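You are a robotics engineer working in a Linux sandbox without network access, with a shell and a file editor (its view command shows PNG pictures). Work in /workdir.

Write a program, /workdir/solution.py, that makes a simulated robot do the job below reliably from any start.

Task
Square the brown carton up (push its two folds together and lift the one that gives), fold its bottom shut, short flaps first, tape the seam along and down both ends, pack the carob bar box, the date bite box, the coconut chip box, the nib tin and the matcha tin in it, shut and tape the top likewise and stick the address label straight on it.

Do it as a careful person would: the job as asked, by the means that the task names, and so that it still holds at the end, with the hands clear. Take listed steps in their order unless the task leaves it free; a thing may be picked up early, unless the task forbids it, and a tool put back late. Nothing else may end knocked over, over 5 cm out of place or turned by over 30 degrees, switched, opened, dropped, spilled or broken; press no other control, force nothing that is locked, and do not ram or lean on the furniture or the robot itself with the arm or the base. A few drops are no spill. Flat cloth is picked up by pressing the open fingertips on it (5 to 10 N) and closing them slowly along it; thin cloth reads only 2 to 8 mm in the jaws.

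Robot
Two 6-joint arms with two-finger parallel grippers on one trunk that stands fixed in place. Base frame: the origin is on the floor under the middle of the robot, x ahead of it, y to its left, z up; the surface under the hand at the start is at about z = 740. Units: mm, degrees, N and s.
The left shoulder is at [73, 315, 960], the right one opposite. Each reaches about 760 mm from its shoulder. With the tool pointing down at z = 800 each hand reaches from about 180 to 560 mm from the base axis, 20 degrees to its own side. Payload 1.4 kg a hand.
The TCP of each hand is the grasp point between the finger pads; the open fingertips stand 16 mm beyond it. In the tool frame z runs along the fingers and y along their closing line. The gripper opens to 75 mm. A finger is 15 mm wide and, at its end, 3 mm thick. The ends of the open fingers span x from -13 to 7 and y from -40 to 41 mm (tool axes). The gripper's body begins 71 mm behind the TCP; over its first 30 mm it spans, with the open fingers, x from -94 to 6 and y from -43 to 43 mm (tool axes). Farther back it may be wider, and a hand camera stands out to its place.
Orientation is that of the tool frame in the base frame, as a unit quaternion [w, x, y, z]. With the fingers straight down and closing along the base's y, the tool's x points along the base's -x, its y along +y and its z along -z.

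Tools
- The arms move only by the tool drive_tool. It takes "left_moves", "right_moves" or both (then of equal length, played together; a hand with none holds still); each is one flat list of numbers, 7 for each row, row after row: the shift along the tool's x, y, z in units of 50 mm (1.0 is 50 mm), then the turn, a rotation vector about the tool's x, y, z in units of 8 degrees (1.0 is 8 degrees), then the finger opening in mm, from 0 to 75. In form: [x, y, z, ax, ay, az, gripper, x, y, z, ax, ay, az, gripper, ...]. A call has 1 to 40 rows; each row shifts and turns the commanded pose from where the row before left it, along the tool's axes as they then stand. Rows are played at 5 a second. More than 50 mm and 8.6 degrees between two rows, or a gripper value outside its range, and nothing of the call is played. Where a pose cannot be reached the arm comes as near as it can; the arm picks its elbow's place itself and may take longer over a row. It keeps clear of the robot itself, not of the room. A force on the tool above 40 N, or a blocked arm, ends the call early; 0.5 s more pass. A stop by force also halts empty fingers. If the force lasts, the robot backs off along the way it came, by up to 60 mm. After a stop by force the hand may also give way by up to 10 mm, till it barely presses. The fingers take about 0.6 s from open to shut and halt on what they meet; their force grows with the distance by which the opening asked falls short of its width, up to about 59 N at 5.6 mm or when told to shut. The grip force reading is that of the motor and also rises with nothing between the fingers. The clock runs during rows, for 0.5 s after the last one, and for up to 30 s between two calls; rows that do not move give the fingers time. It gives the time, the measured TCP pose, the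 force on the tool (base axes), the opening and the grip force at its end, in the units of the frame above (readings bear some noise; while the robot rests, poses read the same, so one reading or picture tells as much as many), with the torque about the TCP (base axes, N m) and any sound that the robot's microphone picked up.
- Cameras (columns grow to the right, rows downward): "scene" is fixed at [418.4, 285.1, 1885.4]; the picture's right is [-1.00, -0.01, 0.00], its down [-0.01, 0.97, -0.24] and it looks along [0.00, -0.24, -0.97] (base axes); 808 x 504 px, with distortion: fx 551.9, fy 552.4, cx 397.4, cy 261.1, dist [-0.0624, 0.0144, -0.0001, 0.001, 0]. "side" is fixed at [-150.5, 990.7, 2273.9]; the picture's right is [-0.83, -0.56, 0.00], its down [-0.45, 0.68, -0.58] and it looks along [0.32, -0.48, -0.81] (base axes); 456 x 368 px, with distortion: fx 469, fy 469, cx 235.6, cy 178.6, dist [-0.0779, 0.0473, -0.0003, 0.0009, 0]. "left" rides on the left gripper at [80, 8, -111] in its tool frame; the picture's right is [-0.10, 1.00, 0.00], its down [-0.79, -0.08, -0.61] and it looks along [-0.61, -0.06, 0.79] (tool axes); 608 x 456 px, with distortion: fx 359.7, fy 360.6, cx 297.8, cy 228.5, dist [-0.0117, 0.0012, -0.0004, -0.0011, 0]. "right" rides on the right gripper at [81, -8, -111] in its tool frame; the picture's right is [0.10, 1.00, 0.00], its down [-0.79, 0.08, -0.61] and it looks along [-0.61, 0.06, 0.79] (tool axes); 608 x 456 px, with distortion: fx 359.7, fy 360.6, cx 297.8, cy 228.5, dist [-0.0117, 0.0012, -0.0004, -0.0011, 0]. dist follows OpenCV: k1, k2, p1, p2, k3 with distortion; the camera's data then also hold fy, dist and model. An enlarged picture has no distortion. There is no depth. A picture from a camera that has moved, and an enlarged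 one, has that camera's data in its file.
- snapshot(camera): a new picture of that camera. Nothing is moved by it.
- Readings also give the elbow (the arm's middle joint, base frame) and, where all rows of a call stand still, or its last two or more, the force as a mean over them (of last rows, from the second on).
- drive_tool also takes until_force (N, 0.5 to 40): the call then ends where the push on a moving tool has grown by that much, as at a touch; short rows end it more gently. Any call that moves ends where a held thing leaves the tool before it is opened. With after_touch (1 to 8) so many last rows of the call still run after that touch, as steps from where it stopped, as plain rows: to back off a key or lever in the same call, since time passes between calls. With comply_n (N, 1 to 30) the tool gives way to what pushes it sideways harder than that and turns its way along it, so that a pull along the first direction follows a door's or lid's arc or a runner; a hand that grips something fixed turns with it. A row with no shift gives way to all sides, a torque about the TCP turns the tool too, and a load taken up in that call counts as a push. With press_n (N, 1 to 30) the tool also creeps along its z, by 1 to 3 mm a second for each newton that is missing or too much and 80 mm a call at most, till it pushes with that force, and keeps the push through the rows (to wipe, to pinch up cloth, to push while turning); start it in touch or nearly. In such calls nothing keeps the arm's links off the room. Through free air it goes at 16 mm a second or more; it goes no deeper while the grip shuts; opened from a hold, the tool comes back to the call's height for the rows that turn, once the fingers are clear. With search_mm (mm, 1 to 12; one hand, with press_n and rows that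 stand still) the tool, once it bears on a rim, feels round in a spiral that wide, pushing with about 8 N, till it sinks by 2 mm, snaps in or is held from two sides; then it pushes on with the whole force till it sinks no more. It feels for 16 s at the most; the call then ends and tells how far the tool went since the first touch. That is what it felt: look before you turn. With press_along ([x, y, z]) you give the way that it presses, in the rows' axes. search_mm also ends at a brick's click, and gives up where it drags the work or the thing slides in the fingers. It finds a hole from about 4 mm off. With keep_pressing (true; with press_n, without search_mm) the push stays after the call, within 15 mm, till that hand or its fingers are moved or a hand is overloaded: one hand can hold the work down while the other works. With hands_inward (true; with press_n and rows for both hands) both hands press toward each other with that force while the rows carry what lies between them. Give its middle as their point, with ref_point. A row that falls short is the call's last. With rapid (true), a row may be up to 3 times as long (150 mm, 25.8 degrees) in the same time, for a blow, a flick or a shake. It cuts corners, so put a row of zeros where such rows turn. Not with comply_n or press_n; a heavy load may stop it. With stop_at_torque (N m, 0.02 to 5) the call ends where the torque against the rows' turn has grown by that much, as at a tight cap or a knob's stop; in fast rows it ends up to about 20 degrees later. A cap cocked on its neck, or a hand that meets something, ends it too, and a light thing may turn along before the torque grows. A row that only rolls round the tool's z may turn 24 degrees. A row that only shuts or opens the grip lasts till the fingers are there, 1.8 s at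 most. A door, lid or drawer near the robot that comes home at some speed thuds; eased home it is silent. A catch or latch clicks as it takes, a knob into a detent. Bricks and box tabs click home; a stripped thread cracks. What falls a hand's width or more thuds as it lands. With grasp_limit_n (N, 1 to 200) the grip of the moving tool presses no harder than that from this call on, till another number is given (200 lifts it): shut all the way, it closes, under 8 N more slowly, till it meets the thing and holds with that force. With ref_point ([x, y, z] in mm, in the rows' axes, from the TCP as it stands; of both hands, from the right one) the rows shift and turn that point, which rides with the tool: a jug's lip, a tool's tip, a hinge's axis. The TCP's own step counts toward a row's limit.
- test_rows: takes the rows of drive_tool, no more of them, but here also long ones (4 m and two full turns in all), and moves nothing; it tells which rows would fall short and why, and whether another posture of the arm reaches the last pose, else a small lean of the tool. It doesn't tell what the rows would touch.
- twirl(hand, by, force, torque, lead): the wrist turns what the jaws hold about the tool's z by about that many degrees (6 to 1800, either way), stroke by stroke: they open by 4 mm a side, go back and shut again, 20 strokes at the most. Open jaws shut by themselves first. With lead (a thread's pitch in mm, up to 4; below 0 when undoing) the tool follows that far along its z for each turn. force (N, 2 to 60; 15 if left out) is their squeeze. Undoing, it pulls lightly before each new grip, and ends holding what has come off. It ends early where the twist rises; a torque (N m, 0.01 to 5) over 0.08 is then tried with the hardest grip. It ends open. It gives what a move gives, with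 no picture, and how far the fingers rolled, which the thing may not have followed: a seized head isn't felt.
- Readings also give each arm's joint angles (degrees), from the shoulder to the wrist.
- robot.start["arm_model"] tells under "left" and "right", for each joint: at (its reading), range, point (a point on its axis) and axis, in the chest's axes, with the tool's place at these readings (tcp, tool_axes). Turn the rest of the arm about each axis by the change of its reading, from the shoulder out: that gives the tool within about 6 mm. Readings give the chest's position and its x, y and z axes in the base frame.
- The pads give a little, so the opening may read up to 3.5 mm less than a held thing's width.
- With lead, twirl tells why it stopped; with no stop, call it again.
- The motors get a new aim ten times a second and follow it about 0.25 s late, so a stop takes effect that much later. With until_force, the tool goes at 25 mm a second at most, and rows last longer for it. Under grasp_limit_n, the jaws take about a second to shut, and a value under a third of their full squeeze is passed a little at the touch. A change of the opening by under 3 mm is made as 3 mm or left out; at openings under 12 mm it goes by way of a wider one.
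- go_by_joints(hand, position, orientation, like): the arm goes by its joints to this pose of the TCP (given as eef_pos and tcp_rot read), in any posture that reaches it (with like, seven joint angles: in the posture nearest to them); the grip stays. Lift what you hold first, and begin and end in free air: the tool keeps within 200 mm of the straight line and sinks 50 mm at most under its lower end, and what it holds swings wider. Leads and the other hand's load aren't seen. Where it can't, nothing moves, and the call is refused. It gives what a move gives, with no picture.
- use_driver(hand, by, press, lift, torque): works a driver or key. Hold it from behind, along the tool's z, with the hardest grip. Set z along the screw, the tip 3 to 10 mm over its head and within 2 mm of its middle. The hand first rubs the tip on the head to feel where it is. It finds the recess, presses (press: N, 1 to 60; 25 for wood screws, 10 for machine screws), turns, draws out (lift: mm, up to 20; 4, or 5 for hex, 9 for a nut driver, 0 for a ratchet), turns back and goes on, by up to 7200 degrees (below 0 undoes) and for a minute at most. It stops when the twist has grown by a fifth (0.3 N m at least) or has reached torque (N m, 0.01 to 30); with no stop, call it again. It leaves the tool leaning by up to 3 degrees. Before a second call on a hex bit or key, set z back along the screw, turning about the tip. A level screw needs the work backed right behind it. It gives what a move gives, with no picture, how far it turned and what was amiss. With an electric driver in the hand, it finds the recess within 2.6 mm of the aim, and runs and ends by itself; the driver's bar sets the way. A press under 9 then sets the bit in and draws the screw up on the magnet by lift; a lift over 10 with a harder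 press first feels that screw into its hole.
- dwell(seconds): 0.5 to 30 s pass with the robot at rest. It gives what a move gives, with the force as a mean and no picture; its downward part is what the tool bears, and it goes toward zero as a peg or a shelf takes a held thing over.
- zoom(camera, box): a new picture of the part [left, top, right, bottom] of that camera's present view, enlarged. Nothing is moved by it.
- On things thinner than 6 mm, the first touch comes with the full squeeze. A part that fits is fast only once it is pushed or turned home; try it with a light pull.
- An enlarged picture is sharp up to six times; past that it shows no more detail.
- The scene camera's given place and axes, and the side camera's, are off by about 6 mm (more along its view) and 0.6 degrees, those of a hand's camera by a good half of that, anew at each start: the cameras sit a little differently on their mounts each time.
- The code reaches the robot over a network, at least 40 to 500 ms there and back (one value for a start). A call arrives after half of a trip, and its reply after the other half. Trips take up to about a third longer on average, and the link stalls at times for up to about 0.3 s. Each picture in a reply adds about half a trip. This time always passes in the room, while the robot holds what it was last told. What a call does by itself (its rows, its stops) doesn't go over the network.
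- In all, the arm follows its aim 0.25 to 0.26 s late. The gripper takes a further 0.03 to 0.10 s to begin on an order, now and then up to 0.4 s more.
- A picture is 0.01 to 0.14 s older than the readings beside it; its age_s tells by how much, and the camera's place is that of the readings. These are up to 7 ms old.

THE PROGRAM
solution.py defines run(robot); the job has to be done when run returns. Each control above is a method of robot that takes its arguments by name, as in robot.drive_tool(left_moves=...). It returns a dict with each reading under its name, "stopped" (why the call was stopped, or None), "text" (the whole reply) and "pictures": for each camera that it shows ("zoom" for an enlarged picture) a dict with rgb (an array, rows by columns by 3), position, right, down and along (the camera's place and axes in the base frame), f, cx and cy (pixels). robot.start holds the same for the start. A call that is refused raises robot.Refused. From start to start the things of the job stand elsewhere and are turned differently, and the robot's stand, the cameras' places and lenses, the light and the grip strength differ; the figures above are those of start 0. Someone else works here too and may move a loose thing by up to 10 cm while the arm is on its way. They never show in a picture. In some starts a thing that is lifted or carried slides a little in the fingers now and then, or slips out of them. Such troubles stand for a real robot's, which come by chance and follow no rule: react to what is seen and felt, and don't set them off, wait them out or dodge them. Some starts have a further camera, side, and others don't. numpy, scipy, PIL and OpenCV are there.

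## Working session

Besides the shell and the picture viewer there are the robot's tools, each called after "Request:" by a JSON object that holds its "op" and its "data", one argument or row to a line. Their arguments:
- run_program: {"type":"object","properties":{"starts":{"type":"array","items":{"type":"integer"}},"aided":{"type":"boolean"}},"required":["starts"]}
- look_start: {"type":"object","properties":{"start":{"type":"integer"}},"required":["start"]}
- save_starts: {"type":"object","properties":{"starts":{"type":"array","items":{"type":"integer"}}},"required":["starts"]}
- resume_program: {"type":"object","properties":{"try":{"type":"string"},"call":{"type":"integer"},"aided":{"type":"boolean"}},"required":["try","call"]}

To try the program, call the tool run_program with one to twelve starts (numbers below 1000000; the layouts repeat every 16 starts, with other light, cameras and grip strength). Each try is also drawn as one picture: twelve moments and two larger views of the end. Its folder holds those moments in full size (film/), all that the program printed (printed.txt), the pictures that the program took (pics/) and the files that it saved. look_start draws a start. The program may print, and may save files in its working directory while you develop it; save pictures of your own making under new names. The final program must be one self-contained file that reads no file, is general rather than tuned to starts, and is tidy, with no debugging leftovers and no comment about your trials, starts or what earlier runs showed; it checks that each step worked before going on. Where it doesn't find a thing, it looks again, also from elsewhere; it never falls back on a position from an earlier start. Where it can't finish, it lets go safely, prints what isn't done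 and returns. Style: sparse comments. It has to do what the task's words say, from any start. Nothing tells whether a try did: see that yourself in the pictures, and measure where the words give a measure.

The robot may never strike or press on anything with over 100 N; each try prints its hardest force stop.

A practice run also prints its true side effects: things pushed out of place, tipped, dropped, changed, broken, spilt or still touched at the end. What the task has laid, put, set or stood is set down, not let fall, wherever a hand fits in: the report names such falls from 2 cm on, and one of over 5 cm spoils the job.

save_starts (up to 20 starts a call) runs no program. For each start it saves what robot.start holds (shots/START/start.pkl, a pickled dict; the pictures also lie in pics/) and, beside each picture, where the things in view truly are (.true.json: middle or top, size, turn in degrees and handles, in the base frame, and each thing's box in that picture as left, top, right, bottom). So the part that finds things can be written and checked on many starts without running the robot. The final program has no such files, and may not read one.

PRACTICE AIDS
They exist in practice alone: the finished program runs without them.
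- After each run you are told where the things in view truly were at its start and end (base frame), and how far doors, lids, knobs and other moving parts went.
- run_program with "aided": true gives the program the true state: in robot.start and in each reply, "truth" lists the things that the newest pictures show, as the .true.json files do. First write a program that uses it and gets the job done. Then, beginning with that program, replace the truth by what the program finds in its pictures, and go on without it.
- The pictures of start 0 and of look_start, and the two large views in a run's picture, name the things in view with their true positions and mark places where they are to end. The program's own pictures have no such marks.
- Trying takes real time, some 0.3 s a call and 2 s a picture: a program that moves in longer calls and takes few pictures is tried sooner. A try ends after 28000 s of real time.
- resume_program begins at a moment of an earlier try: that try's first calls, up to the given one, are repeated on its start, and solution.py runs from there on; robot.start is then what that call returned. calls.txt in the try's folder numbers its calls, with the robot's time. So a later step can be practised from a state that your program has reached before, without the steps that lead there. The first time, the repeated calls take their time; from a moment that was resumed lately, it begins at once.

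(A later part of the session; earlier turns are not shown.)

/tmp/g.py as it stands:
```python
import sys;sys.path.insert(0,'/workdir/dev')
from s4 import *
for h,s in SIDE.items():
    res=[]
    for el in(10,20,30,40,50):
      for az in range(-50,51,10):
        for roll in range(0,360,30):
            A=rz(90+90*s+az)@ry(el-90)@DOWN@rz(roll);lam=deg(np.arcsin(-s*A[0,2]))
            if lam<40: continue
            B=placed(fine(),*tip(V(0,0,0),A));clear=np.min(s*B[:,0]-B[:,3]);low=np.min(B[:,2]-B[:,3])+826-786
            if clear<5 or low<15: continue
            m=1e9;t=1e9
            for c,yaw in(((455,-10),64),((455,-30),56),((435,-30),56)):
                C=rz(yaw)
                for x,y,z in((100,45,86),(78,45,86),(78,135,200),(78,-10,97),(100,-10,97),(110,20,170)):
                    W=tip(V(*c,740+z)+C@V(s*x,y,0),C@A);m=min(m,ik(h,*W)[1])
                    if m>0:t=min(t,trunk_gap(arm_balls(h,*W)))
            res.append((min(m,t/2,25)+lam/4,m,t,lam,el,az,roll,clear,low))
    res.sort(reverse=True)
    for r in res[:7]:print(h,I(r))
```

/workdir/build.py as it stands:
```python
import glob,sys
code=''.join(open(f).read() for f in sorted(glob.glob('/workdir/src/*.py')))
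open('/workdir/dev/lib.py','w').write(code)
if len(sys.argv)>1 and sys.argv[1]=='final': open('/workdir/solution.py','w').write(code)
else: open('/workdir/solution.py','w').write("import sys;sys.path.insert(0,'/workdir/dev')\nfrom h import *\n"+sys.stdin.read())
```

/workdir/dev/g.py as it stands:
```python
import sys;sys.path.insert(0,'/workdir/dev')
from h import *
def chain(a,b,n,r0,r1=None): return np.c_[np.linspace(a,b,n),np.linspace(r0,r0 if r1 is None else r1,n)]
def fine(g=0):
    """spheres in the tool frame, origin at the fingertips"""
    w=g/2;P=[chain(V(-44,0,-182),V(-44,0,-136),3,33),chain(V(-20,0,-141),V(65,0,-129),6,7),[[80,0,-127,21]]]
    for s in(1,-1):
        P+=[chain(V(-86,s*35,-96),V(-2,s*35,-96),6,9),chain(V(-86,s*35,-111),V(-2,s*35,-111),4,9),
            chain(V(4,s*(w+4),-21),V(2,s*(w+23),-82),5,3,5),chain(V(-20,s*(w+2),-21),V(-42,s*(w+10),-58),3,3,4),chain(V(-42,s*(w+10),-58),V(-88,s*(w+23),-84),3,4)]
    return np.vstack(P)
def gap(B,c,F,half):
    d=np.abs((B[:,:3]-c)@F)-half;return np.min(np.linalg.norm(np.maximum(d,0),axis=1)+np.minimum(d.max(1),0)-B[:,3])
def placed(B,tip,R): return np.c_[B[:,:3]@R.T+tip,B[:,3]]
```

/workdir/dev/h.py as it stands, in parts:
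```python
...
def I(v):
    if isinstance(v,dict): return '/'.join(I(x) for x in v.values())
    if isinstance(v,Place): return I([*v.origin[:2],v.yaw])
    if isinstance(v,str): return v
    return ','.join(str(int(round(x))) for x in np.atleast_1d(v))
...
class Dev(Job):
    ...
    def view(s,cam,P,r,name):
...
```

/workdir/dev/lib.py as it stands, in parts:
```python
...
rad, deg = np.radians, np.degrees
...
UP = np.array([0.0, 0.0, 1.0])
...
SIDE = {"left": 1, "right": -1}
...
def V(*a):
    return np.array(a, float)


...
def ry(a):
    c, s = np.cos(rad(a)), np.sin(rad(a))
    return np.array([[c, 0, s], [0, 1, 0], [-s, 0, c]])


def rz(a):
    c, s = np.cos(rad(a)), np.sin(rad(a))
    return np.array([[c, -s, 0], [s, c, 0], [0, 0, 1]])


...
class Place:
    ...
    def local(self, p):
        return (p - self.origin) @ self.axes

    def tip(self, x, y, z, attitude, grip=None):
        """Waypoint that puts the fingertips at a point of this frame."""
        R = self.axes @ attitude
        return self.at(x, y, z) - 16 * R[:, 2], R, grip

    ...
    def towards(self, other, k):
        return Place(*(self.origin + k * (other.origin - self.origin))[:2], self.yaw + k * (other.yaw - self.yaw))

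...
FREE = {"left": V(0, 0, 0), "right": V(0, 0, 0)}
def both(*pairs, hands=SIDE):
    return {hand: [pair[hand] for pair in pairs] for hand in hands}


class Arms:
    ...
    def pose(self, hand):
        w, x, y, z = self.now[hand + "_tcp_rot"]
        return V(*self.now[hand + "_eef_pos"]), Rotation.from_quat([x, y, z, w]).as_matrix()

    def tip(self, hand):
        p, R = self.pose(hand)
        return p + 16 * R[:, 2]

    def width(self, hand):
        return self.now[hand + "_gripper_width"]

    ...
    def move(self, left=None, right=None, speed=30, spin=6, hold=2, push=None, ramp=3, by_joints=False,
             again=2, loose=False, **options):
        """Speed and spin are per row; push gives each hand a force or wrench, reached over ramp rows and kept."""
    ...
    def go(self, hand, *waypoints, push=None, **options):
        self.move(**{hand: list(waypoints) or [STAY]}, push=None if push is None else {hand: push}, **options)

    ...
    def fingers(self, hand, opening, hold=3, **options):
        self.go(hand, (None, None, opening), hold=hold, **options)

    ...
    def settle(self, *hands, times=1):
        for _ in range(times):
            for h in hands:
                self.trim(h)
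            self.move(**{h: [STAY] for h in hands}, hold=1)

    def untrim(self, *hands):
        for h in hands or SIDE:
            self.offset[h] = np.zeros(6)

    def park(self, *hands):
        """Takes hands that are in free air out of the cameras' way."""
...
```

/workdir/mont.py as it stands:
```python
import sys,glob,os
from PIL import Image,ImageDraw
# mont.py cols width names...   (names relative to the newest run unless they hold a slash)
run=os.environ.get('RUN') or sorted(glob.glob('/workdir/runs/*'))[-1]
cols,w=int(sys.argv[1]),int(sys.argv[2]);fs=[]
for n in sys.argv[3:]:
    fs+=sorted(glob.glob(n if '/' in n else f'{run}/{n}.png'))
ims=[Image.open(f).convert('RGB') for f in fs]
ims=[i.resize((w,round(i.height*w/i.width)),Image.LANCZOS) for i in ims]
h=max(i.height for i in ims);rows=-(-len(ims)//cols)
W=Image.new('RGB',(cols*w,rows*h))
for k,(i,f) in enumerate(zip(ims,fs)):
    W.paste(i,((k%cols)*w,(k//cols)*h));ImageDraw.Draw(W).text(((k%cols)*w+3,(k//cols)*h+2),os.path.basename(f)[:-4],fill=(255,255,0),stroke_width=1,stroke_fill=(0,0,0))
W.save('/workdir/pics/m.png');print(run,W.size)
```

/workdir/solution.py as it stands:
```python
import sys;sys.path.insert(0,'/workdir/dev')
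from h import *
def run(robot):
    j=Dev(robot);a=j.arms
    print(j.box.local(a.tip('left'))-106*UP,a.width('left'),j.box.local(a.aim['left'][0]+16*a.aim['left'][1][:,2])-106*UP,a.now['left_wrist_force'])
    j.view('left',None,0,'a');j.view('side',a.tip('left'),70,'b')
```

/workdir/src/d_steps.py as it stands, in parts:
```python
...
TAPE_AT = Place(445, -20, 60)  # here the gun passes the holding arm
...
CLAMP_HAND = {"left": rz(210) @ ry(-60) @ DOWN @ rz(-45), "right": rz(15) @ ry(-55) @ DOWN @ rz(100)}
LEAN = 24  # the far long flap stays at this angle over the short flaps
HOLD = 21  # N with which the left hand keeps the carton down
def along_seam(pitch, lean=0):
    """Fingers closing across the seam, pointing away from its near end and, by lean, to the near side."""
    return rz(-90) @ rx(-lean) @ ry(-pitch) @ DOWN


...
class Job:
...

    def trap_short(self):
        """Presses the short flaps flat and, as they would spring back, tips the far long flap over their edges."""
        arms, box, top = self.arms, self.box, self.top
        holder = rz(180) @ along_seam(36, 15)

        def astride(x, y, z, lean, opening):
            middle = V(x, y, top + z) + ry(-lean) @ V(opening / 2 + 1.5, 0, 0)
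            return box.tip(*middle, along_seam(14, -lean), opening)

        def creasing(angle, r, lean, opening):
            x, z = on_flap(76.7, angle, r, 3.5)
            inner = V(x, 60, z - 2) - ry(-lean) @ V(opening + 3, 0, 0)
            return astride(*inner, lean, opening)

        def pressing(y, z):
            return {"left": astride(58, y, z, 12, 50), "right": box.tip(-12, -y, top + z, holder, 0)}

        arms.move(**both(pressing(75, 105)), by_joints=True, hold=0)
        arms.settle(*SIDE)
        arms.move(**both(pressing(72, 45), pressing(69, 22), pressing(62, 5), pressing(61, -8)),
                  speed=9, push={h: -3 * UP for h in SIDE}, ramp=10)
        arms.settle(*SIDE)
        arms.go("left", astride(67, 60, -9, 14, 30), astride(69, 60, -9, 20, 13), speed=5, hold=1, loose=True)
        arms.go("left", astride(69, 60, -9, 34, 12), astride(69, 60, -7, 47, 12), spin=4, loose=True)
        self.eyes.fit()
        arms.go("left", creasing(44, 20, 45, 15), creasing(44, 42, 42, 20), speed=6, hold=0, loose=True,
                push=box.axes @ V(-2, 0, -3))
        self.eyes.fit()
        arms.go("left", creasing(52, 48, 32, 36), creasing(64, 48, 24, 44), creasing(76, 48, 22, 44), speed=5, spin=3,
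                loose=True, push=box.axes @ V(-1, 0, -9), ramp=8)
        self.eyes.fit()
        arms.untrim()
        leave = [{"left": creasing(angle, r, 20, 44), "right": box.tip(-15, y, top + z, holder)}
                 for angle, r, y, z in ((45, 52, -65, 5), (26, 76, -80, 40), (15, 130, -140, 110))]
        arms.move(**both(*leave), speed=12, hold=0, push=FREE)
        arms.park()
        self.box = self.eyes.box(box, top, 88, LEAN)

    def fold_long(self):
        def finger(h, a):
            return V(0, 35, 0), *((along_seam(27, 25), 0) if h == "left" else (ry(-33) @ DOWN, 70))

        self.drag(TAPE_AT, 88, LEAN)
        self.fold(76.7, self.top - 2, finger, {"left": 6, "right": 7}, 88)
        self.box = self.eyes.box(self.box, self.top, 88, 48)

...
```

```bash
cd /workdir; python - <<'E'
s=open('src/d_steps.py').read()
a=s.index('    def trap_short'); b=s.index('    def fold_long')
new='''    def trap_short(self):
        """Presses the short flaps flat and, as they would spring back, bends the far long flap over their edges."""
        arms, top = self.arms, self.top
        holder = rz(180) @ along_seam(36, 15)

        def astride(x, y, z, lean, opening, place=self.box):
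            middle = V(x, y, top + z) + ry(-lean) @ V(opening / 2 + 1.5, 0, 0)
            return place.tip(*middle, along_seam(50, -lean), opening)

        def pressing(y, z):
            return {"left": astride(58, y + 8, z + 2, 12, 50), "right": self.box.tip(-12, -y, top + z, holder, 0)}

        def pinching(lean, up=0, opening=0, place=self.box):
            return place.tip(*V(76.7, 68, top - 2) + ry(-lean) @ V(0, 0, up), along_seam(50, -lean), opening)

        arms.move(**both(pressing(75, 105)), by_joints=True, hold=0)
        arms.settle(*SIDE)
        arms.move(**both(pressing(72, 45), pressing(69, 22), pressing(62, 5), pressing(60, -5)),
                  speed=9, push={h: -3 * UP for h in SIDE}, ramp=10)
        arms.settle(*SIDE)
        self.eyes.fit()
        arms.go("left", astride(66, 68, -3, 14, 30), astride(68, 68, -2, 22, 16), speed=5, hold=1, loose=True)
        arms.go("left", pinching(30, 2), grasp_limit_n=200, hold=3)
        self.eyes.fit()
        arms.untrim("right")
        arms.move(left=[pinching(40, 2)], right=[self.box.tip(-15, -80, top + 40, holder)], speed=10, hold=0, push=FREE)
        arms.go("right", self.box.tip(-15, -150, top + 110, holder), hold=0)
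        arms.park("right")
        arms.go("left", pinching(70, 2), spin=4, hold=3)
        self.eyes.fit()
        arms.go("left", pinching(LEAN, 4), spin=5, hold=0)
        self.eyes.fit()
        arms.go("left", *[pinching(LEAN, 4, 0, self.box.towards(TAPE_AT, k)) for k in (0.25, 0.5, 0.75, 1)], speed=8, spin=3)
        arms.settle("left")
        self.eyes.fit()
        arms.fingers("left", 20)
        arms.untrim("left")
        arms.go("left", pinching(LEAN, 20, 20, TAPE_AT), speed=5, hold=0, loose=True)
        arms.go("left", pinching(LEAN, 35, 50, TAPE_AT), pinching(LEAN, 105, 50, TAPE_AT), speed=12, hold=0, loose=True)
        self.eyes.fit()
        arms.park("left")
        self.box = self.eyes.box(TAPE_AT, top, 88, LEAN)

'''
s=s[:a]+new+s[b:]
s=s.replace('LEAN = 24 ','LEAN = 20 ')
open('src/d_steps.py','w').write(s)
E
python build.py <<'E'
def run(robot):
    j=Dev(robot);j.quiet=('fold',)
    j.box=j.eyes.box(0,0,0,0)
    j.do('trap_short','fold_long')
E
python -c "import solution"
```

```text
(no output)
```

Request:
{"op": "resume_program", "data": {
  "try": "081_start9",
  "call": 260,
  "aided": true
}}

```text
start 9: the program crashed; ended at 454 s after 35 calls; force stops 0; side effects: parcel back is still touched; parcel back top is still touched; parcel right top is still touched; picture: runs/084_start9/film.png
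truly, at the start (base frame, mm): brown carton middle [396.0, -24.0, 742.0], turned -99.0 degrees; carob bar box middle [319.0, 270.0, 764.0], turned -92.0 degrees; brown carton inside top [352.0, -18.0, 818.0], turned -99.0 degrees; date bite box middle [399.0, 267.0, 766.0], turned -92.0 degrees; coconut chip box middle [474.0, 265.0, 766.0], turned -92.0 degrees; nib tin middle [547.0, 308.0, 767.0], turned -92.0 degrees; matcha tin middle [544.0, 218.0, 767.0], turned -92.0 degrees; address label middle [749.0, -386.0, 815.0], turned -64.0 degrees; brown carton front bottom flap middle [308.0, -11.0, 742.0], turned to 0.0 degrees (shut 90.0, open 0.0); brown carton left bottom flap middle [317.0, 23.0, 748.0], turned to 0.0 degrees (shut 90.0, open 0.0); brown carton back bottom flap middle [285.0, -159.0, 751.0], turned to 0.0 degrees (shut 90.0, open 0.0); brown carton left wall middle [401.0, 10.0, 748.0], turned to 2.0 degrees (shut 90.0, open 0.0); brown carton back wall middle [373.0, -172.0, 751.0], turned to 178.0 degrees (shut 90.0, open 0.0); brown carton front top flap middle [484.0, -38.0, 742.0], turned to 0.0 degrees (shut 90.0, open 0.0); brown carton left top flap middle [485.0, -3.0, 748.0], turned to 0.0 degrees (shut 90.0, open 0.0); brown carton back top flap middle [461.0, -186.0, 751.0], turned to 0.0 degrees (shut 90.0, open 0.0)
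truly, at the end (base frame, mm): brown carton middle [350.0, 169.0, 941.0], turned -177.0 degrees; carob bar box middle [319.0, 270.0, 764.0], turned -92.0 degrees; brown carton inside top [313.0, 228.0, 887.0], turned -177.0 degrees; date bite box middle [399.0, 267.0, 766.0], turned -92.0 degrees; coconut chip box middle [474.0, 265.0, 766.0], turned -92.0 degrees; nib tin middle [547.0, 308.0, 767.0], turned -92.0 degrees; matcha tin middle [544.0, 218.0, 767.0], turned -92.0 degrees; address label middle [749.0, -386.0, 815.0], turned -64.0 degrees; brown carton back top flap middle [366.0, 331.0, 978.0], turned to 17.0 degrees (shut 90.0, open 0.0); brown carton right top flap middle [298.0, 254.0, 1003.0], turned to 86.3 degrees (shut 90.0, open 0.0); brown carton back wall middle [319.0, 315.0, 905.0], turned to 90.4 degrees (shut 90.0, open 0.0); brown carton right wall middle [241.0, 238.0, 984.0], turned to 89.6 degrees (shut 90.0, open 0.0); brown carton right bottom flap middle [249.0, 225.0, 925.0], turned to 89.8 degrees (shut 90.0, open 0.0); brown carton left top flap middle [424.0, 261.0, 927.0], turned to 79.5 degrees (shut 90.0, open 0.0); brown carton front top flap middle [395.0, 196.0, 1013.0], turned to 0.0 degrees (shut 90.0, open 0.0); brown carton left bottom flap middle [373.0, 230.0, 846.0], turned to 89.8 degrees (shut 90.0, open 0.0)
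truly, parts that move: brown carton front bottom flap turns from 90 (shut) to 0 (open) degrees: 0 at the start, 0 to 90.1 on the way, 90.1 at the end; brown carton left bottom flap turns from 90 (shut) to 0 (open) degrees: 0 at the start, 0 to 89.9 on the way, 89.8 at the end; brown carton back bottom flap turns from 90 (shut) to 0 (open) degrees: 0 at the start, 0 to 90.2 on the way, 90.1 at the end; brown carton left wall turns from 90 (shut) to 0 (open) degrees: 2 at the start, 2 to 89.6 on the way, 89.6 at the end; brown carton back wall turns from 90 (shut) to 0 (open) degrees: 178 at the start, 90.4 to 178 on the way, 90.4 at the end; brown carton front top flap turns from 90 (shut) to 0 (open) degrees: 0 at the start, 0 to 1.2 on the way, 0 at the end; brown carton left top flap turns from 90 (shut) to 0 (open) degrees: 0 at the start, 0 to 97.6 on the way, 79.5 at the end; brown carton back top flap turns from 90 (shut) to 0 (open) degrees: 0 at the start, -0.5 to 66.3 on the way, 17 at the end
resumed at 259 err 0.0
#261 box 403,-28,791 19 top 1,0,100 ft1 lt51 rt55 lw90 rw90
#267 box 403,-27,792 19 top 0,0,100 lb90 bt-0 ft0 lt98 rt96 lw90 rw90
#271 box 405,-24,792 19 top 0,0,100 lb90 bt28 ft0 lt97 rt93 lw90 rw90
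#278 box 415,-36,805 21 top -6,8,100 bb90 rb90 bt66 ft0 lt88 rt92 rw90
#281 box 417,-27,794 22 top 1,-2,100 bb90 rb90 bt21 ft0 lt81 rt87 rw90
#285 box 451,-21,793 61 top 1,0,100 bb90 fb90 rb90 bt20 ft0 lt81 rt86 rw90
#290 box 415,-55,858 61 top 2,-5,100 fb90 lb90 rb90 bt18 ft0 lt80 rt86 rw90
#294 box 335,242,923 93 top 51,30,81 fb90 rb90 bt17 ft0 lt80 rt86 rw90
Traceback (most recent call last):
  File "solution.py", line 6, in run
    j.do('trap_short','fold_long')
    ~~~~^^^^^^^^^^^^^^^^^^^^^^^^^^
  File "/workdir/dev/h.py", line 88, in do
    try: n() if callable(n) else getattr(s,n)()
                                 ~~~~~~~~~~~~^^
  File "/workdir/dev/lib.py", line 602, in trap_short
    self.box = self.eyes.box(TAPE_AT, top, 88, LEAN)
               ~~~~~~~~~~~~~^^^^^^^^^^^^^^^^^^^^^^^^
  File "/workdir/dev/h.py", line 63, in box
    c,yaw,R=s.fit();assert abs(R[2,2])>.97;return Place(*c[:2],yaw)
                           ^^^^^^^^^^^^^^^
AssertionError
```

```bash
cd /workdir; python - <<'E'
s=open('src/d_steps.py').read()
a=s.index('        arms.go("left", astride(66, 68, -3, 14, 30)'); b=s.index('    def fold_long')
new='''        arms.go("left", astride(58, 68, -3, 24, 42), astride(58, 68, -3, 36, 34), speed=5, spin=4)
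        self.eyes.fit()
        arms.go("left", astride(53, 70, 12, 34, 30), speed=5, push=FREE["left"])
        self.eyes.fit()
        arms.go("left", pinching(30, 22, 16), speed=5, hold=0, loose=True)
        arms.fingers("left", 0, grasp_limit_n=200)
        self.eyes.fit()
        arms.untrim("right")
        arms.go("right", self.box.tip(-15, -80, top + 40, holder), self.box.tip(-15, -150, top + 110, holder),
                speed=15, hold=0, push=FREE["right"])
        arms.park("right")
        arms.go("left", *[pinching(lean, 20) for lean in (45, 58, 70)], spin=4, hold=3)
        self.eyes.fit()
        arms.go("left", *[pinching(lean, 20) for lean in (55, 38, LEAN)], spin=5, hold=0)
        arms.go("left", *[pinching(LEAN, 20, 0, self.box.towards(TAPE_AT, k)) for k in (0.25, 0.5, 0.75, 1)], speed=8, spin=3)
        arms.settle("left")
        self.eyes.fit()
        arms.fingers("left", 40)
        arms.untrim("left")
        arms.go("left", pinching(LEAN, 105, 40, TAPE_AT), speed=12, hold=0)
        arms.park("left")
        self.box = self.eyes.box(TAPE_AT, top, 88, LEAN)

'''
s=s[:a]+new+s[b:]
s=s.replace("V(76.7, 68, top - 2)","V(76.7, 72, top - 2)").replace('astride(58, y + 8, z + 2, 12, 50)','astride(56, y + 8, z + 2, 12, 52)')
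open('src/d_steps.py','w').write(s)
E
python build.py <<'E'
def run(robot):
    j=Dev(robot);j.quiet=('fold',)
    j.box=j.eyes.box(0,0,0,0)
    j.do('trap_short','fold_long')
E
python -c "import solution"
```

```text
(no output)
```

Request:
{"op": "resume_program", "data": {
  "try": "081_start9",
  "call": 260,
  "aided": true
}}

```text
start 9: the program crashed; ended at 458 s after 35 calls; force stops 0; side effects: parcel back top is still touched; parcel right top is still touched; picture: runs/085_start9/film.png
truly, at the start (base frame, mm): brown carton middle [396.0, -24.0, 742.0], turned -99.0 degrees; carob bar box middle [319.0, 270.0, 764.0], turned -92.0 degrees; brown carton inside top [352.0, -18.0, 818.0], turned -99.0 degrees; date bite box middle [399.0, 267.0, 766.0], turned -92.0 degrees; coconut chip box middle [474.0, 265.0, 766.0], turned -92.0 degrees; nib tin middle [547.0, 308.0, 767.0], turned -92.0 degrees; matcha tin middle [544.0, 218.0, 767.0], turned -92.0 degrees; address label middle [749.0, -386.0, 815.0], turned -64.0 degrees; brown carton front bottom flap middle [308.0, -11.0, 742.0], turned to 0.0 degrees (shut 90.0, open 0.0); brown carton left bottom flap middle [317.0, 23.0, 748.0], turned to 0.0 degrees (shut 90.0, open 0.0); brown carton back bottom flap middle [285.0, -159.0, 751.0], turned to 0.0 degrees (shut 90.0, open 0.0); brown carton left wall middle [401.0, 10.0, 748.0], turned to 2.0 degrees (shut 90.0, open 0.0); brown carton back wall middle [373.0, -172.0, 751.0], turned to 178.0 degrees (shut 90.0, open 0.0); brown carton front top flap middle [484.0, -38.0, 742.0], turned to 0.0 degrees (shut 90.0, open 0.0); brown carton left top flap middle [485.0, -3.0, 748.0], turned to 0.0 degrees (shut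 90.0, open 0.0); brown carton back top flap middle [461.0, -186.0, 751.0], turned to 0.0 degrees (shut 90.0, open 0.0)
truly, at the end (base frame, mm): brown carton middle [356.0, 174.0, 940.0], turned -177.0 degrees; carob bar box middle [319.0, 270.0, 764.0], turned -92.0 degrees; brown carton inside top [319.0, 233.0, 885.0], turned -177.0 degrees; date bite box middle [399.0, 267.0, 766.0], turned -92.0 degrees; coconut chip box middle [474.0, 265.0, 766.0], turned -92.0 degrees; nib tin middle [547.0, 308.0, 767.0], turned -92.0 degrees; matcha tin middle [544.0, 218.0, 767.0], turned -92.0 degrees; address label middle [749.0, -386.0, 815.0], turned -64.0 degrees; brown carton back top flap middle [368.0, 336.0, 977.0], turned to 17.5 degrees (shut 90.0, open 0.0); brown carton right top flap middle [301.0, 260.0, 1001.0], turned to 85.0 degrees (shut 90.0, open 0.0); brown carton back wall middle [323.0, 320.0, 903.0], turned to 90.9 degrees (shut 90.0, open 0.0); brown carton right wall middle [244.0, 242.0, 980.0], turned to 89.1 degrees (shut 90.0, open 0.0); brown carton right bottom flap middle [254.0, 230.0, 922.0], turned to 89.8 degrees (shut 90.0, open 0.0); brown carton back bottom flap middle [306.0, 268.0, 872.0], turned to 90.1 degrees (shut 90.0, open 0.0); brown carton left top flap middle [430.0, 267.0, 927.0], turned to 78.3 degrees (shut 90.0, open 0.0); brown carton front top flap middle [399.0, 202.0, 1012.0], turned to -0.3 degrees (shut 90.0, open 0.0)
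truly, parts that move: brown carton front bottom flap turns from 90 (shut) to 0 (open) degrees: 0 at the start, 0 to 90.1 on the way, 90.1 at the end; brown carton left bottom flap turns from 90 (shut) to 0 (open) degrees: 0 at the start, 0 to 89.9 on the way, 89.9 at the end; brown carton back bottom flap turns from 90 (shut) to 0 (open) degrees: 0 at the start, 0 to 90.2 on the way, 90.1 at the end; brown carton left wall turns from 90 (shut) to 0 (open) degrees: 2 at the start, 2 to 89.6 on the way, 89.6 at the end; brown carton back wall turns from 90 (shut) to 0 (open) degrees: 178 at the start, 90.4 to 178 on the way, 90.9 at the end; brown carton front top flap turns from 90 (shut) to 0 (open) degrees: 0 at the start, -0.3 to 1.2 on the way, -0.3 at the end; brown carton left top flap turns from 90 (shut) to 0 (open) degrees: 0 at the start, 0 to 99.3 on the way, 78.3 at the end; brown carton back top flap turns from 90 (shut) to 0 (open) degrees: 0 at the start, -0.5 to 65.5 on the way, 17.5 at the end
resumed at 261 err 0.0
#263 box 403,-28,791 19 top 1,0,100 ft1 lt51 rt55 lw90 rw90
#269 box 407,-29,792 18 top 0,0,100 lb90 bt-0 ft-0 lt97 rt98 lw90 rw90
#272 box 403,-30,792 20 top 0,0,100 lb90 bt13 ft-0 lt97 rt98 lw90 rw90
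#275 box 394,-31,792 24 top 0,0,100 lb90 bt10 ft-0 lt97 rt89 lw90 rw90
#279 box 397,-30,794 22 top -2,-1,100 lb90 bt24 ft-0 lt99 rt86 lw90 rw90
  !! reach 282 left 2 420,68,854 42,37,152,-86,99,-72
#285 box 391,-32,795 19 top -2,0,100 bb90 rb90 bt66 ft-0 lt88 rt91 rw89
#290 box 442,-18,796 61 top 1,-3,100 bb90 fb90 rb90 bt19 ft-0 lt79 rt85 rw89
#296 box 339,247,922 93 top 49,31,81 bb90 rb90 bt18 ft-0 lt78 rt85 rw89
Traceback (most recent call last):
  File "solution.py", line 6, in run
    j.do('trap_short','fold_long')
    ~~~~^^^^^^^^^^^^^^^^^^^^^^^^^^
  File "/workdir/dev/h.py", line 88, in do
    try: n() if callable(n) else getattr(s,n)()
                                 ~~~~~~~~~~~~^^
  File "/workdir/dev/lib.py", line 603, in trap_short
    self.box = self.eyes.box(TAPE_AT, top, 88, LEAN)
               ~~~~~~~~~~~~~^^^^^^^^^^^^^^^^^^^^^^^^
  File "/workdir/dev/h.py", line 63, in box
    c,yaw,R=s.fit();assert abs(R[2,2])>.97;return Place(*c[:2],yaw)
                           ^^^^^^^^^^^^^^^
AssertionError
```

```bash
cd /workdir; sed -n 266,286p runs/085*/calls.txt | tr '\n' ';'; python build.py <<'E'
def run(robot):
    j=Dev(robot);a=j.arms;top=106;j.quiet=()
    def astride(x, y, z, lean, opening, place=j.box):
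        middle = V(x, y, top + z) + ry(-lean) @ V(opening / 2 + 1.5, 0, 0)
        return place.tip(*middle, along_seam(50, -lean), opening)
    def st(n):
        p,R=a.pose('left');w=a.width('left');t=j.box.local(a.tip('left'))-106*UP;d=j.box.axes.T@R[:,1];d*=np.sign(d[0])
        print(n,'inner',I(t-d*(w/2+1.5)),'lean',I(deg(np.arcsin(d[2]))),w,'off',a.offset['left'],I(a.now['left_wrist_force']))
        j.view('left',None,0,n+'a');j.view('side',a.tip('left'),70,n+'b')
    st('1')
    a.go("left", astride(58, 68, -3, 24, 42), astride(58, 68, -3, 36, 34), speed=5, spin=4)
    st('2')
    a.go("left", astride(53, 70, 12, 34, 30), speed=5, push=FREE["left"])
    st('3')
E
```

```text
266 423.2 s drive_tool;267 423.2 s snapshot;268 423.3 s snapshot;269 425.6 s drive_tool;270 425.6 s snapshot;271 425.7 s snapshot;272 427.8 s drive_tool;273 427.9 s snapshot;274 428.0 s snapshot;275 429.4 s drive_tool;276 431.3 s drive_tool;277 431.4 s snapshot;278 431.5 s snapshot;279 434.3 s drive_tool;280 437.9 s drive_tool;281 438.7 s go_by_joints;282 442.0 s drive_tool;283 442.1 s snapshot;284 442.2 s snapshot;285 445.0 s drive_tool;286 449.2 s drive_tool;
```

Request:
{"op": "resume_program", "data": {
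  "try": "085_start9",
  "call": 266,
  "aided": true
}}

```text
start 9: the program ran to its end; ended at 429 s after 9 calls; force stops 0; side effects: parcel back is still touched; parcel left top is still touched; parcel right top is still touched; parcel back top is still touched; picture: runs/086_start9/film.png
truly, at the start (base frame, mm): brown carton middle [396.0, -24.0, 742.0], turned -99.0 degrees; carob bar box middle [319.0, 270.0, 764.0], turned -92.0 degrees; brown carton inside top [352.0, -18.0, 818.0], turned -99.0 degrees; date bite box middle [399.0, 267.0, 766.0], turned -92.0 degrees; coconut chip box middle [474.0, 265.0, 766.0], turned -92.0 degrees; nib tin middle [547.0, 308.0, 767.0], turned -92.0 degrees; matcha tin middle [544.0, 218.0, 767.0], turned -92.0 degrees; address label middle [749.0, -386.0, 815.0], turned -64.0 degrees; brown carton front bottom flap middle [308.0, -11.0, 742.0], turned to 0.0 degrees (shut 90.0, open 0.0); brown carton left bottom flap middle [317.0, 23.0, 748.0], turned to 0.0 degrees (shut 90.0, open 0.0); brown carton back bottom flap middle [285.0, -159.0, 751.0], turned to 0.0 degrees (shut 90.0, open 0.0); brown carton left wall middle [401.0, 10.0, 748.0], turned to 2.0 degrees (shut 90.0, open 0.0); brown carton back wall middle [373.0, -172.0, 751.0], turned to 178.0 degrees (shut 90.0, open 0.0); brown carton front top flap middle [484.0, -38.0, 742.0], turned to 0.0 degrees (shut 90.0, open 0.0); brown carton left top flap middle [485.0, -3.0, 748.0], turned to 0.0 degrees (shut 90.0, open 0.0); brown carton back top flap middle [461.0, -186.0, 751.0], turned to 0.0 degrees (shut 90.0, open 0.0)
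truly, at the end (base frame, mm): brown carton middle [323.0, -63.0, 792.0], turned 115.0 degrees; carob bar box middle [319.0, 270.0, 764.0], turned -92.0 degrees; brown carton inside top [393.0, -31.0, 748.0], turned 115.0 degrees; date bite box middle [399.0, 267.0, 766.0], turned -92.0 degrees; coconut chip box middle [474.0, 265.0, 766.0], turned -92.0 degrees; nib tin middle [547.0, 308.0, 767.0], turned -92.0 degrees; matcha tin middle [544.0, 218.0, 767.0], turned -92.0 degrees; address label middle [749.0, -386.0, 815.0], turned -64.0 degrees; brown carton left top flap middle [423.0, -98.0, 834.0], turned to 97.3 degrees (shut 90.0, open 0.0); brown carton left wall middle [439.0, -132.0, 792.0], turned to 89.6 degrees (shut 90.0, open 0.0); brown carton right top flap middle [362.0, 36.0, 839.0], turned to 91.0 degrees (shut 90.0, open 0.0); brown carton back top flap middle [456.0, -1.0, 881.0], turned to 9.6 degrees (shut 90.0, open 0.0); brown carton front top flap middle [323.0, -64.0, 881.0], turned to -0.3 degrees (shut 90.0, open 0.0); brown carton left bottom flap middle [423.0, -98.0, 746.0], turned to 89.9 degrees (shut 90.0, open 0.0); brown carton back wall middle [462.0, 2.0, 793.0], turned to 90.4 degrees (shut 90.0, open 0.0); brown carton right wall middle [346.0, 71.0, 793.0], turned to 89.6 degrees (shut 90.0, open 0.0)
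truly, parts that move: brown carton front bottom flap turns from 90 (shut) to 0 (open) degrees: 0 at the start, 0 to 0 on the way, 0 at the end; brown carton left bottom flap turns from 90 (shut) to 0 (open) degrees: 0 at the start, 0 to 89.9 on the way, 89.9 at the end; brown carton back bottom flap turns from 90 (shut) to 0 (open) degrees: 0 at the start, 0 to 0 on the way, 0 at the end; brown carton left wall turns from 90 (shut) to 0 (open) degrees: 2 at the start, 2 to 89.6 on the way, 89.6 at the end; brown carton back wall turns from 90 (shut) to 0 (open) degrees: 178 at the start, 90.4 to 178 on the way, 90.4 at the end; brown carton front top flap turns from 90 (shut) to 0 (open) degrees: 0 at the start, -0.3 to 1.2 on the way, -0.3 at the end; brown carton left top flap turns from 90 (shut) to 0 (open) degrees: 0 at the start, 0 to 97.5 on the way, 97.3 at the end; brown carton back top flap turns from 90 (shut) to 0 (open) degrees: 0 at the start, -0.5 to 13.4 on the way, 9.6 at the end
resumed at 269 err 0.4
1 inner 60,63,0 lean 13 52.1 off [ 0.1  0.1 -0.1  0.8 -0.1 -0.3] 3,-1,5
2 inner 62,67,2 lean 36 34.3 off [ 0.1  0.1 -0.1  0.8 -0.1 -0.3] 5,0,4
3 inner 50,73,7 lean 33 29.0 off [ 0.1  0.1 -0.1  0.8 -0.1 -0.3] 1,2,-5
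```

```bash
cd /workdir; python mont.py 3 460 1a 2a 3a 1b 2b 3b
```

```text
/workdir/runs/086_start9 (1380, 752)
```

View /workdir/pics/m.png

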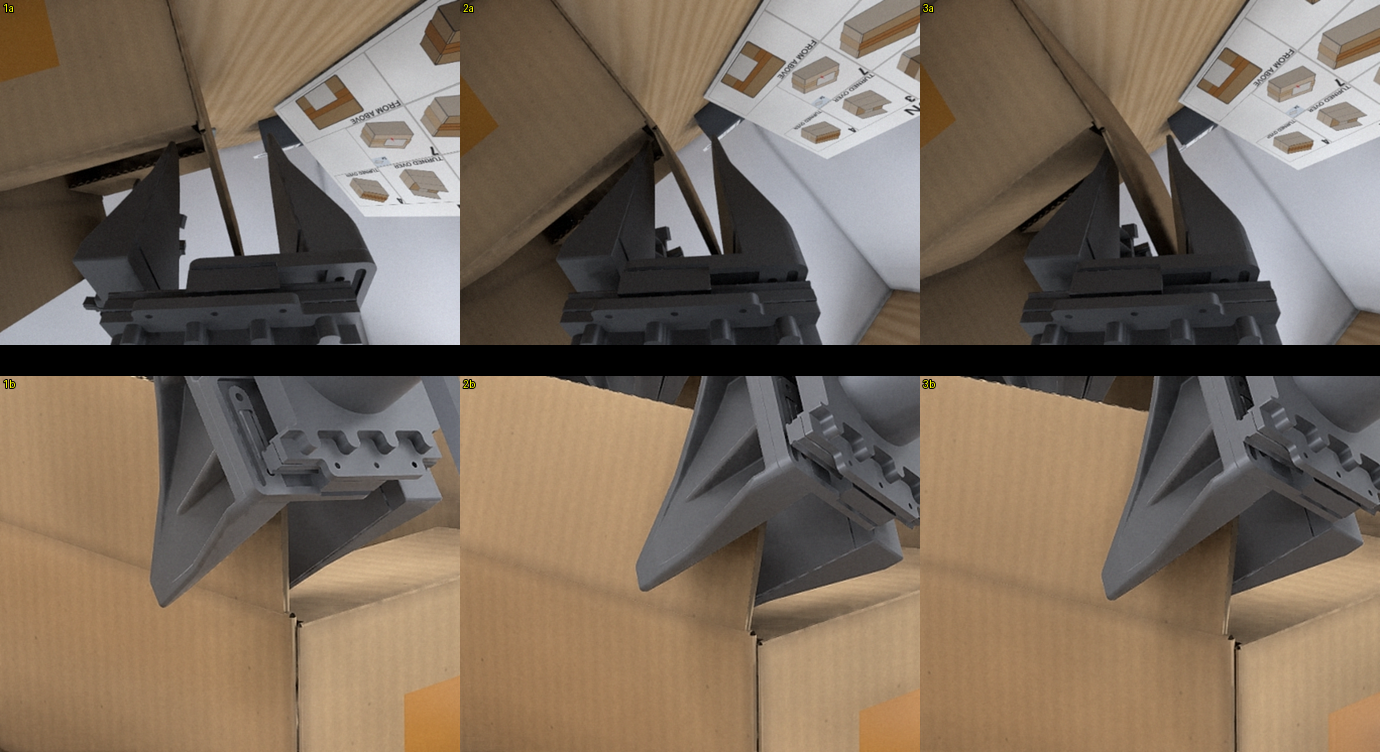

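```bash
cd /workdir; python - <<'E'
import sys;sys.path.insert(0,'/workdir/dev')
from g import *
holder=rz(180)@along_seam(36,15);Rh=placed(fine(0),V(-12,-61,-5),holder)
path=[(38,0,10,70),(38,0,22,60),(36,0,34,48),(24,3,32,42),(14,3,30,34),(8,3,28,28),(14,12,24,44),(20,40,18,50)]
for pitch in (14,25,35,45):
  for y in (66,):
    out=[]
    for x,z,lean,op in path:
        A=along_seam(pitch,-lean);mid=V(x,y,z)+ry(-lean)@V(op/2+1.5,0,0)
        B=placed(fine(op),mid,A)
        near=gap(B,V(-76.7,0,36),np.eye(3),V(2,110,38))
        m=min(ik('left',*FOLD_AT.tip(*mid+top*UP,A)[:2])[1] for top in(106,179))
        hh=np.min(np.linalg.norm(B[:,None,:3]-Rh[None,:,:3],axis=2)-B[:,None,3]-Rh[None,:,3])
        o=mid+ry(-lean)@V(op/2+1.5,0,0);r=np.hypot(76.7-o[0],o[2]+2);a=deg(np.arctan2(76.7-o[0],o[2]+2)+np.arcsin(3.3/r))
        e=lean-deg(np.arcsin(np.clip(((o-V(76.7,y,-2))@ry(-lean)[:,0]-3.3)/68,-1,1)))
        out.append(I([near,hh,m,a if a>lean else e,r]))
    print(pitch,y,' | '.join(out))
E
```

```text
14 66 73,41,29,-18,36 | 52,35,42,1,32 | 31,40,56,21,31 | 22,37,53,33,32 | 16,34,52,57,39 | 11,33,50,69,46 | 32,36,43,36,39 | 56,36,31,11,59
25 66 74,56,42,-18,36 | 51,56,56,1,32 | 27,59,55,21,31 | 21,56,55,33,32 | 16,55,54,57,39 | 11,54,55,69,46 | 34,54,57,36,39 | 54,59,44,11,59
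35 66 75,75,54,-18,36 | 52,75,57,1,32 | 25,77,47,21,31 | 21,75,46,33,32 | 16,74,45,57,39 | 11,74,45,69,46 | 35,74,51,36,39 | 53,80,56,11,59
45 66 78,96,60,-18,36 | 52,95,50,1,32 | 25,97,39,21,31 | 22,95,39,33,32 | 16,95,38,57,39 | 11,94,37,69,46 | 35,95,43,36,39 | 55,101,52,11,59
```

```bash
cd /workdir; python - <<'E'
s=open('src/d_steps.py').read()
a=s.index('    def trap_short'); b=s.index('    def fold_long')
new='''    def trap_short(self):
        """Presses the short flaps flat and, as they would spring back, bends the far long flap over their edges.

        The left hand stands astride the long flap: one finger keeps the short flap down, the other pulls the long one in.
        """
        arms, box, top = self.arms, self.box, self.top

        def astride(x, z, lean, opening, y=66):
            middle = V(x, y, top + z) + ry(-lean) @ V(opening / 2 + 1.5, 0, 0)
            return box.tip(*middle, along_seam(30, -lean), opening)

        def holder(y, z):
            return box.tip(-15, -y, top + z, rz(180) @ along_seam(36, 15), 0)

        def pressing(y, z):
            return {"left": astride(38, z + 3, 8, 72, y + 4), "right": holder(y, z)}

        arms.move(**both(pressing(75, 105)), by_joints=True, hold=0)
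        arms.settle(*SIDE)
        arms.move(**both(pressing(72, 45), pressing(69, 22), pressing(62, 5), pressing(60, -5)),
                  speed=9, push={h: -3 * UP for h in SIDE}, ramp=10)
        arms.settle(*SIDE)
        self.eyes.fit()
        arms.go("left", astride(38, -2, 22, 60), astride(36, -2, 35, 48), speed=5, spin=4, loose=True)
        self.eyes.fit()
        arms.go("left", astride(20, 8, 31, 46), astride(5, 13, 24, 44), speed=5, spin=4, loose=True,
                push=box.axes @ V(-2, 0, -4), ramp=6)
        self.eyes.fit()
        arms.go("left", astride(-3, 10, 20, 40), astride(-8, 0, 19, 38), speed=5, loose=True,
                push=box.axes @ V(-2, 0, -8), ramp=5)
        self.eyes.fit()
        arms.untrim()
        arms.move(left=[astride(2, 18, 18, 46), astride(14, 50, 14, 56), astride(14, 115, 12, 56)],
                  right=[holder(64, 5), holder(80, 40), holder(140, 110)], speed=12, hold=0, push=FREE, loose=True)
        arms.park()
        self.box = self.eyes.box(box, top, 88, LEAN)

'''
s=s[:a]+new+s[b:]
s=s.replace('LEAN = 20 ','LEAN = 24 ')
open('src/d_steps.py','w').write(s)
E
python build.py <<'E'
def run(robot):
    j=Dev(robot);j.quiet=('fold',)
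    j.box=j.eyes.box(0,0,0,0)
    j.do('trap_short','fold_long')
E
python -c "import solution"
```

```text
(no output)
```

Request:
{"op": "resume_program", "data": {
  "try": "081_start9",
  "call": 260,
  "aided": true
}}

```text
start 9: the program ran to its end; ended at 509 s after 67 calls; force stops 0; side effects: none; picture: runs/087_start9/film.png
truly, at the start (base frame, mm): brown carton middle [396.0, -24.0, 742.0], turned -99.0 degrees; carob bar box middle [319.0, 270.0, 764.0], turned -92.0 degrees; brown carton inside top [352.0, -18.0, 818.0], turned -99.0 degrees; date bite box middle [399.0, 267.0, 766.0], turned -92.0 degrees; coconut chip box middle [474.0, 265.0, 766.0], turned -92.0 degrees; nib tin middle [547.0, 308.0, 767.0], turned -92.0 degrees; matcha tin middle [544.0, 218.0, 767.0], turned -92.0 degrees; address label middle [749.0, -386.0, 815.0], turned -64.0 degrees; brown carton front bottom flap middle [308.0, -11.0, 742.0], turned to 0.0 degrees (shut 90.0, open 0.0); brown carton left bottom flap middle [317.0, 23.0, 748.0], turned to 0.0 degrees (shut 90.0, open 0.0); brown carton back bottom flap middle [285.0, -159.0, 751.0], turned to 0.0 degrees (shut 90.0, open 0.0); brown carton left wall middle [401.0, 10.0, 748.0], turned to 2.0 degrees (shut 90.0, open 0.0); brown carton back wall middle [373.0, -172.0, 751.0], turned to 178.0 degrees (shut 90.0, open 0.0); brown carton front top flap middle [484.0, -38.0, 742.0], turned to 0.0 degrees (shut 90.0, open 0.0); brown carton left top flap middle [485.0, -3.0, 748.0], turned to 0.0 degrees (shut 90.0, open 0.0); brown carton back top flap middle [461.0, -186.0, 751.0], turned to 0.0 degrees (shut 90.0, open 0.0)
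truly, at the end (base frame, mm): brown carton middle [406.0, -110.0, 792.0], turned 147.0 degrees; carob bar box middle [319.0, 270.0, 764.0], turned -92.0 degrees; date bite box middle [399.0, 267.0, 766.0], turned -92.0 degrees; coconut chip box middle [474.0, 265.0, 766.0], turned -92.0 degrees; nib tin middle [547.0, 308.0, 767.0], turned -92.0 degrees; matcha tin middle [544.0, 218.0, 767.0], turned -92.0 degrees; address label middle [749.0, -386.0, 815.0], turned -64.0 degrees; brown carton front top flap middle [406.0, -110.0, 881.0], turned to -0.6 degrees (shut 90.0, open 0.0); red tape gun middle [453.0, -453.0, 777.0], turned 41.0 degrees; snack board middle [429.0, 266.0, 744.0], turned -92.0 degrees; tape gun board middle [451.0, -444.0, 744.0], turned -77.0 degrees; brown carton left top flap middle [515.0, -89.0, 860.0], turned to 56.2 degrees (shut 90.0, open 0.0); brown carton right top flap middle [380.0, -2.0, 860.0], turned to 56.1 degrees (shut 90.0, open 0.0); brown carton right wall middle [353.0, 15.0, 792.0], turned to 89.9 degrees (shut 90.0, open 0.0); brown carton front bottom flap middle [427.0, -78.0, 742.0], turned to 90.1 degrees (shut 90.0, open 0.0); brown carton back top flap middle [489.0, 19.0, 881.0], turned to 0.6 degrees (shut 90.0, open 0.0)
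truly, parts that move: brown carton front bottom flap turns from 90 (shut) to 0 (open) degrees: 0 at the start, 0 to 90.2 on the way, 90.1 at the end; brown carton left bottom flap turns from 90 (shut) to 0 (open) degrees: 0 at the start, 0 to 89.9 on the way, 89.9 at the end; brown carton back bottom flap turns from 90 (shut) to 0 (open) degrees: 0 at the start, 0 to 90.2 on the way, 90.1 at the end; brown carton left wall turns from 90 (shut) to 0 (open) degrees: 2 at the start, 2 to 89.9 on the way, 89.9 at the end; brown carton back wall turns from 90 (shut) to 0 (open) degrees: 178 at the start, 90.1 to 178 on the way, 90.1 at the end; brown carton front top flap turns from 90 (shut) to 0 (open) degrees: 0 at the start, -1.5 to 1.2 on the way, -0.6 at the end; brown carton left top flap turns from 90 (shut) to 0 (open) degrees: 0 at the start, 0 to 98.6 on the way, 56.2 at the end; brown carton back top flap turns from 90 (shut) to 0 (open) degrees: 0 at the start, -1.9 to 7.5 on the way, 0.6 at the end
resumed at 263 err 0.0
#265 box 403,-28,791 19 top 1,0,100 ft1 lt51 rt55 lw90 rw90
#271 box 403,-27,792 19 top 0,1,100 lb90 bt-0 ft-2 lt99 rt101 lw90 rw90
#274 box 399,-43,792 23 top 0,0,100 fb90 lb90 bt8 ft-1 lt98 rt93 lw90 rw90
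#277 box 384,-62,792 32 top 0,0,100 fb90 lb90 bt2 ft-1 lt98 rt76 lw90 rw90
#280 box 382,-63,792 33 top 0,0,100 fb90 lb90 bt5 ft-1 lt98 rt91 lw90 rw90
#286 box 379,-62,792 33 top 0,0,100 fb90 lb90 ft-1 lt56 rt56 lw90
== trap_short done #286 t440
#297 box 430,-48,791 53 top 0,0,100 fb90 ft-1 lt56 rt56 lw90 rw90
#308 box 422,-50,791 52 top 0,0,100 fb90 ft-1 lt56 rt56 lw90
#319 box 447,-39,792 54 top 0,0,100 fb90 bt-1 ft-1 lt56 rt56 rw90
#330 box 448,-45,792 57 top 0,0,100 fb90 bt1 ft-1 lt56 rt56 rw90
TROUBLE 330 the carton would not move into place ['fold_long', 'drag']
```

```bash
cd /workdir; sed -n 261,276p runs/087*/calls.txt | tr '\n' ';'; python build.py <<'E'
def run(robot):
    j=Dev(robot);a=j.arms;top=106;j.quiet=()
    def astride(x, z, lean, opening, y=66):
        middle = V(x, y, top + z) + ry(-lean) @ V(opening / 2 + 1.5, 0, 0)
        return j.box.tip(*middle, along_seam(30, -lean), opening)
    def st(n):
        p,R=a.pose('left');w=a.width('left');t=j.box.local(a.tip('left'))-106*UP;d=j.box.axes.T@R[:,1];d*=np.sign(d[0])
        print(n,'inner',I(t-d*(w/2+1.5)),'lean',I(deg(np.arcsin(d[2]))),w,'F',I(a.now['left_wrist_force']),'right',I(j.box.local(a.tip('right'))-106*UP),I(a.now['right_wrist_force']))
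        j.view('left',None,0,n+'a');j.view('side',a.tip('left')+30*UP,90,n+'b');j.eyes.fit()
    st('1')
    a.go("left", astride(38, -2, 22, 60), speed=5, spin=4)
    st('2')
    a.go("left", astride(36, -2, 35, 48), speed=5, spin=4)
    st('3')
E
```

```text
261 412.6 s snapshot;262 412.7 s snapshot;263 417.2 s drive_tool;264 418.2 s drive_tool;265 422.2 s drive_tool;266 423.2 s drive_tool;267 423.3 s snapshot;268 423.4 s snapshot;269 426.0 s drive_tool;270 426.1 s snapshot;271 426.2 s snapshot;272 428.6 s drive_tool;273 428.7 s snapshot;274 428.8 s snapshot;275 430.8 s drive_tool;276 430.9 s snapshot;
```

Request:
{"op": "resume_program", "data": {
  "try": "087_start9",
  "call": 266,
  "aided": true
}}

```text
start 9: the program ran to its end; ended at 429 s after 15 calls; force stops 0; side effects: parcel left top is still touched; parcel back top is still touched; parcel right top is still touched; picture: runs/088_start9/film.png
truly, at the start (base frame, mm): brown carton middle [396.0, -24.0, 742.0], turned -99.0 degrees; carob bar box middle [319.0, 270.0, 764.0], turned -92.0 degrees; brown carton inside top [352.0, -18.0, 818.0], turned -99.0 degrees; date bite box middle [399.0, 267.0, 766.0], turned -92.0 degrees; coconut chip box middle [474.0, 265.0, 766.0], turned -92.0 degrees; nib tin middle [547.0, 308.0, 767.0], turned -92.0 degrees; matcha tin middle [544.0, 218.0, 767.0], turned -92.0 degrees; address label middle [749.0, -386.0, 815.0], turned -64.0 degrees; brown carton front bottom flap middle [308.0, -11.0, 742.0], turned to 0.0 degrees (shut 90.0, open 0.0); brown carton left bottom flap middle [317.0, 23.0, 748.0], turned to 0.0 degrees (shut 90.0, open 0.0); brown carton back bottom flap middle [285.0, -159.0, 751.0], turned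 to 0.0 degrees (shut 90.0, open 0.0); brown carton left wall middle [401.0, 10.0, 748.0], turned to 2.0 degrees (shut 90.0, open 0.0); brown carton back wall middle [373.0, -172.0, 751.0], turned to 178.0 degrees (shut 90.0, open 0.0); brown carton front top flap middle [484.0, -38.0, 742.0], turned to 0.0 degrees (shut 90.0, open 0.0); brown carton left top flap middle [485.0, -3.0, 748.0], turned to 0.0 degrees (shut 90.0, open 0.0); brown carton back top flap middle [461.0, -186.0, 751.0], turned to 0.0 degrees (shut 90.0, open 0.0)
truly, at the end (base frame, mm): brown carton middle [326.0, -72.0, 792.0], turned 112.0 degrees; carob bar box middle [319.0, 270.0, 764.0], turned -92.0 degrees; date bite box middle [399.0, 267.0, 766.0], turned -92.0 degrees; coconut chip box middle [474.0, 265.0, 766.0], turned -92.0 degrees; nib tin middle [547.0, 308.0, 767.0], turned -92.0 degrees; matcha tin middle [544.0, 218.0, 767.0], turned -92.0 degrees; address label middle [749.0, -386.0, 815.0], turned -64.0 degrees; brown carton left top flap middle [424.0, -113.0, 834.0], turned to 98.3 degrees (shut 90.0, open 0.0); brown carton right top flap middle [370.0, 25.0, 839.0], turned to 90.9 degrees (shut 90.0, open 0.0); brown carton left wall middle [438.0, -148.0, 792.0], turned to 89.6 degrees (shut 90.0, open 0.0); brown carton back top flap middle [464.0, -17.0, 881.0], turned to 6.2 degrees (shut 90.0, open 0.0); brown carton front top flap middle [325.0, -73.0, 881.0], turned to -1.4 degrees (shut 90.0, open 0.0); brown carton left bottom flap middle [424.0, -112.0, 746.0], turned to 89.9 degrees (shut 90.0, open 0.0); brown carton right wall middle [356.0, 60.0, 792.0], turned to 89.6 degrees (shut 90.0, open 0.0); brown carton back wall middle [468.0, -15.0, 792.0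], turned to 90.4 degrees (shut 90.0, open 0.0); brown carton front bottom flap middle [361.0, -58.0, 742.0], turned to 90.1 degrees (shut 90.0, open 0.0)
truly, parts that move: brown carton front bottom flap turns from 90 (shut) to 0 (open) degrees: 0 at the start, 0 to 90.2 on the way, 90.1 at the end; brown carton left bottom flap turns from 90 (shut) to 0 (open) degrees: 0 at the start, 0 to 89.9 on the way, 89.9 at the end; brown carton back bottom flap turns from 90 (shut) to 0 (open) degrees: 0 at the start, 0 to 0 on the way, 0 at the end; brown carton left wall turns from 90 (shut) to 0 (open) degrees: 2 at the start, 2 to 89.6 on the way, 89.6 at the end; brown carton back wall turns from 90 (shut) to 0 (open) degrees: 178 at the start, 90.4 to 178 on the way, 90.4 at the end; brown carton front top flap turns from 90 (shut) to 0 (open) degrees: 0 at the start, -1.5 to 1.2 on the way, -1.4 at the end; brown carton left top flap turns from 90 (shut) to 0 (open) degrees: 0 at the start, 0 to 98.6 on the way, 98.3 at the end; brown carton back top flap turns from 90 (shut) to 0 (open) degrees: 0 at the start, -0.5 to 6.2 on the way, 6.2 at the end
resumed at 271 err 0.6
1 inner 33,74,-5 lean 7 72.2 F -2,3,8 right -10,-56,-9 -1,0,5
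#276 box 403,-27,792 19 top 0,1,100 lb90 bt-0 ft-2 lt99 rt101 lw90 rw90
2 inner 40,67,-1 lean 22 60.3 F 5,-1,5 right -10,-56,-9 0,0,4
#281 box 409,-31,792 18 top 0,0,100 fb90 lb90 bt5 ft-2 lt98 rt99 lw90 rw90
3 inner 42,60,3 lean 36 48.4 F 5,-2,1 right -10,-56,-10 0,0,5
#286 box 397,-44,792 22 top 0,0,100 fb90 lb90 bt6 ft-1 lt98 rt91 lw90 rw90
```

```bash
cd /workdir; python mont.py 3 460 1a 2a 3a 1b 2b 3b
```

```text
/workdir/runs/088_start9 (1380, 752)
```

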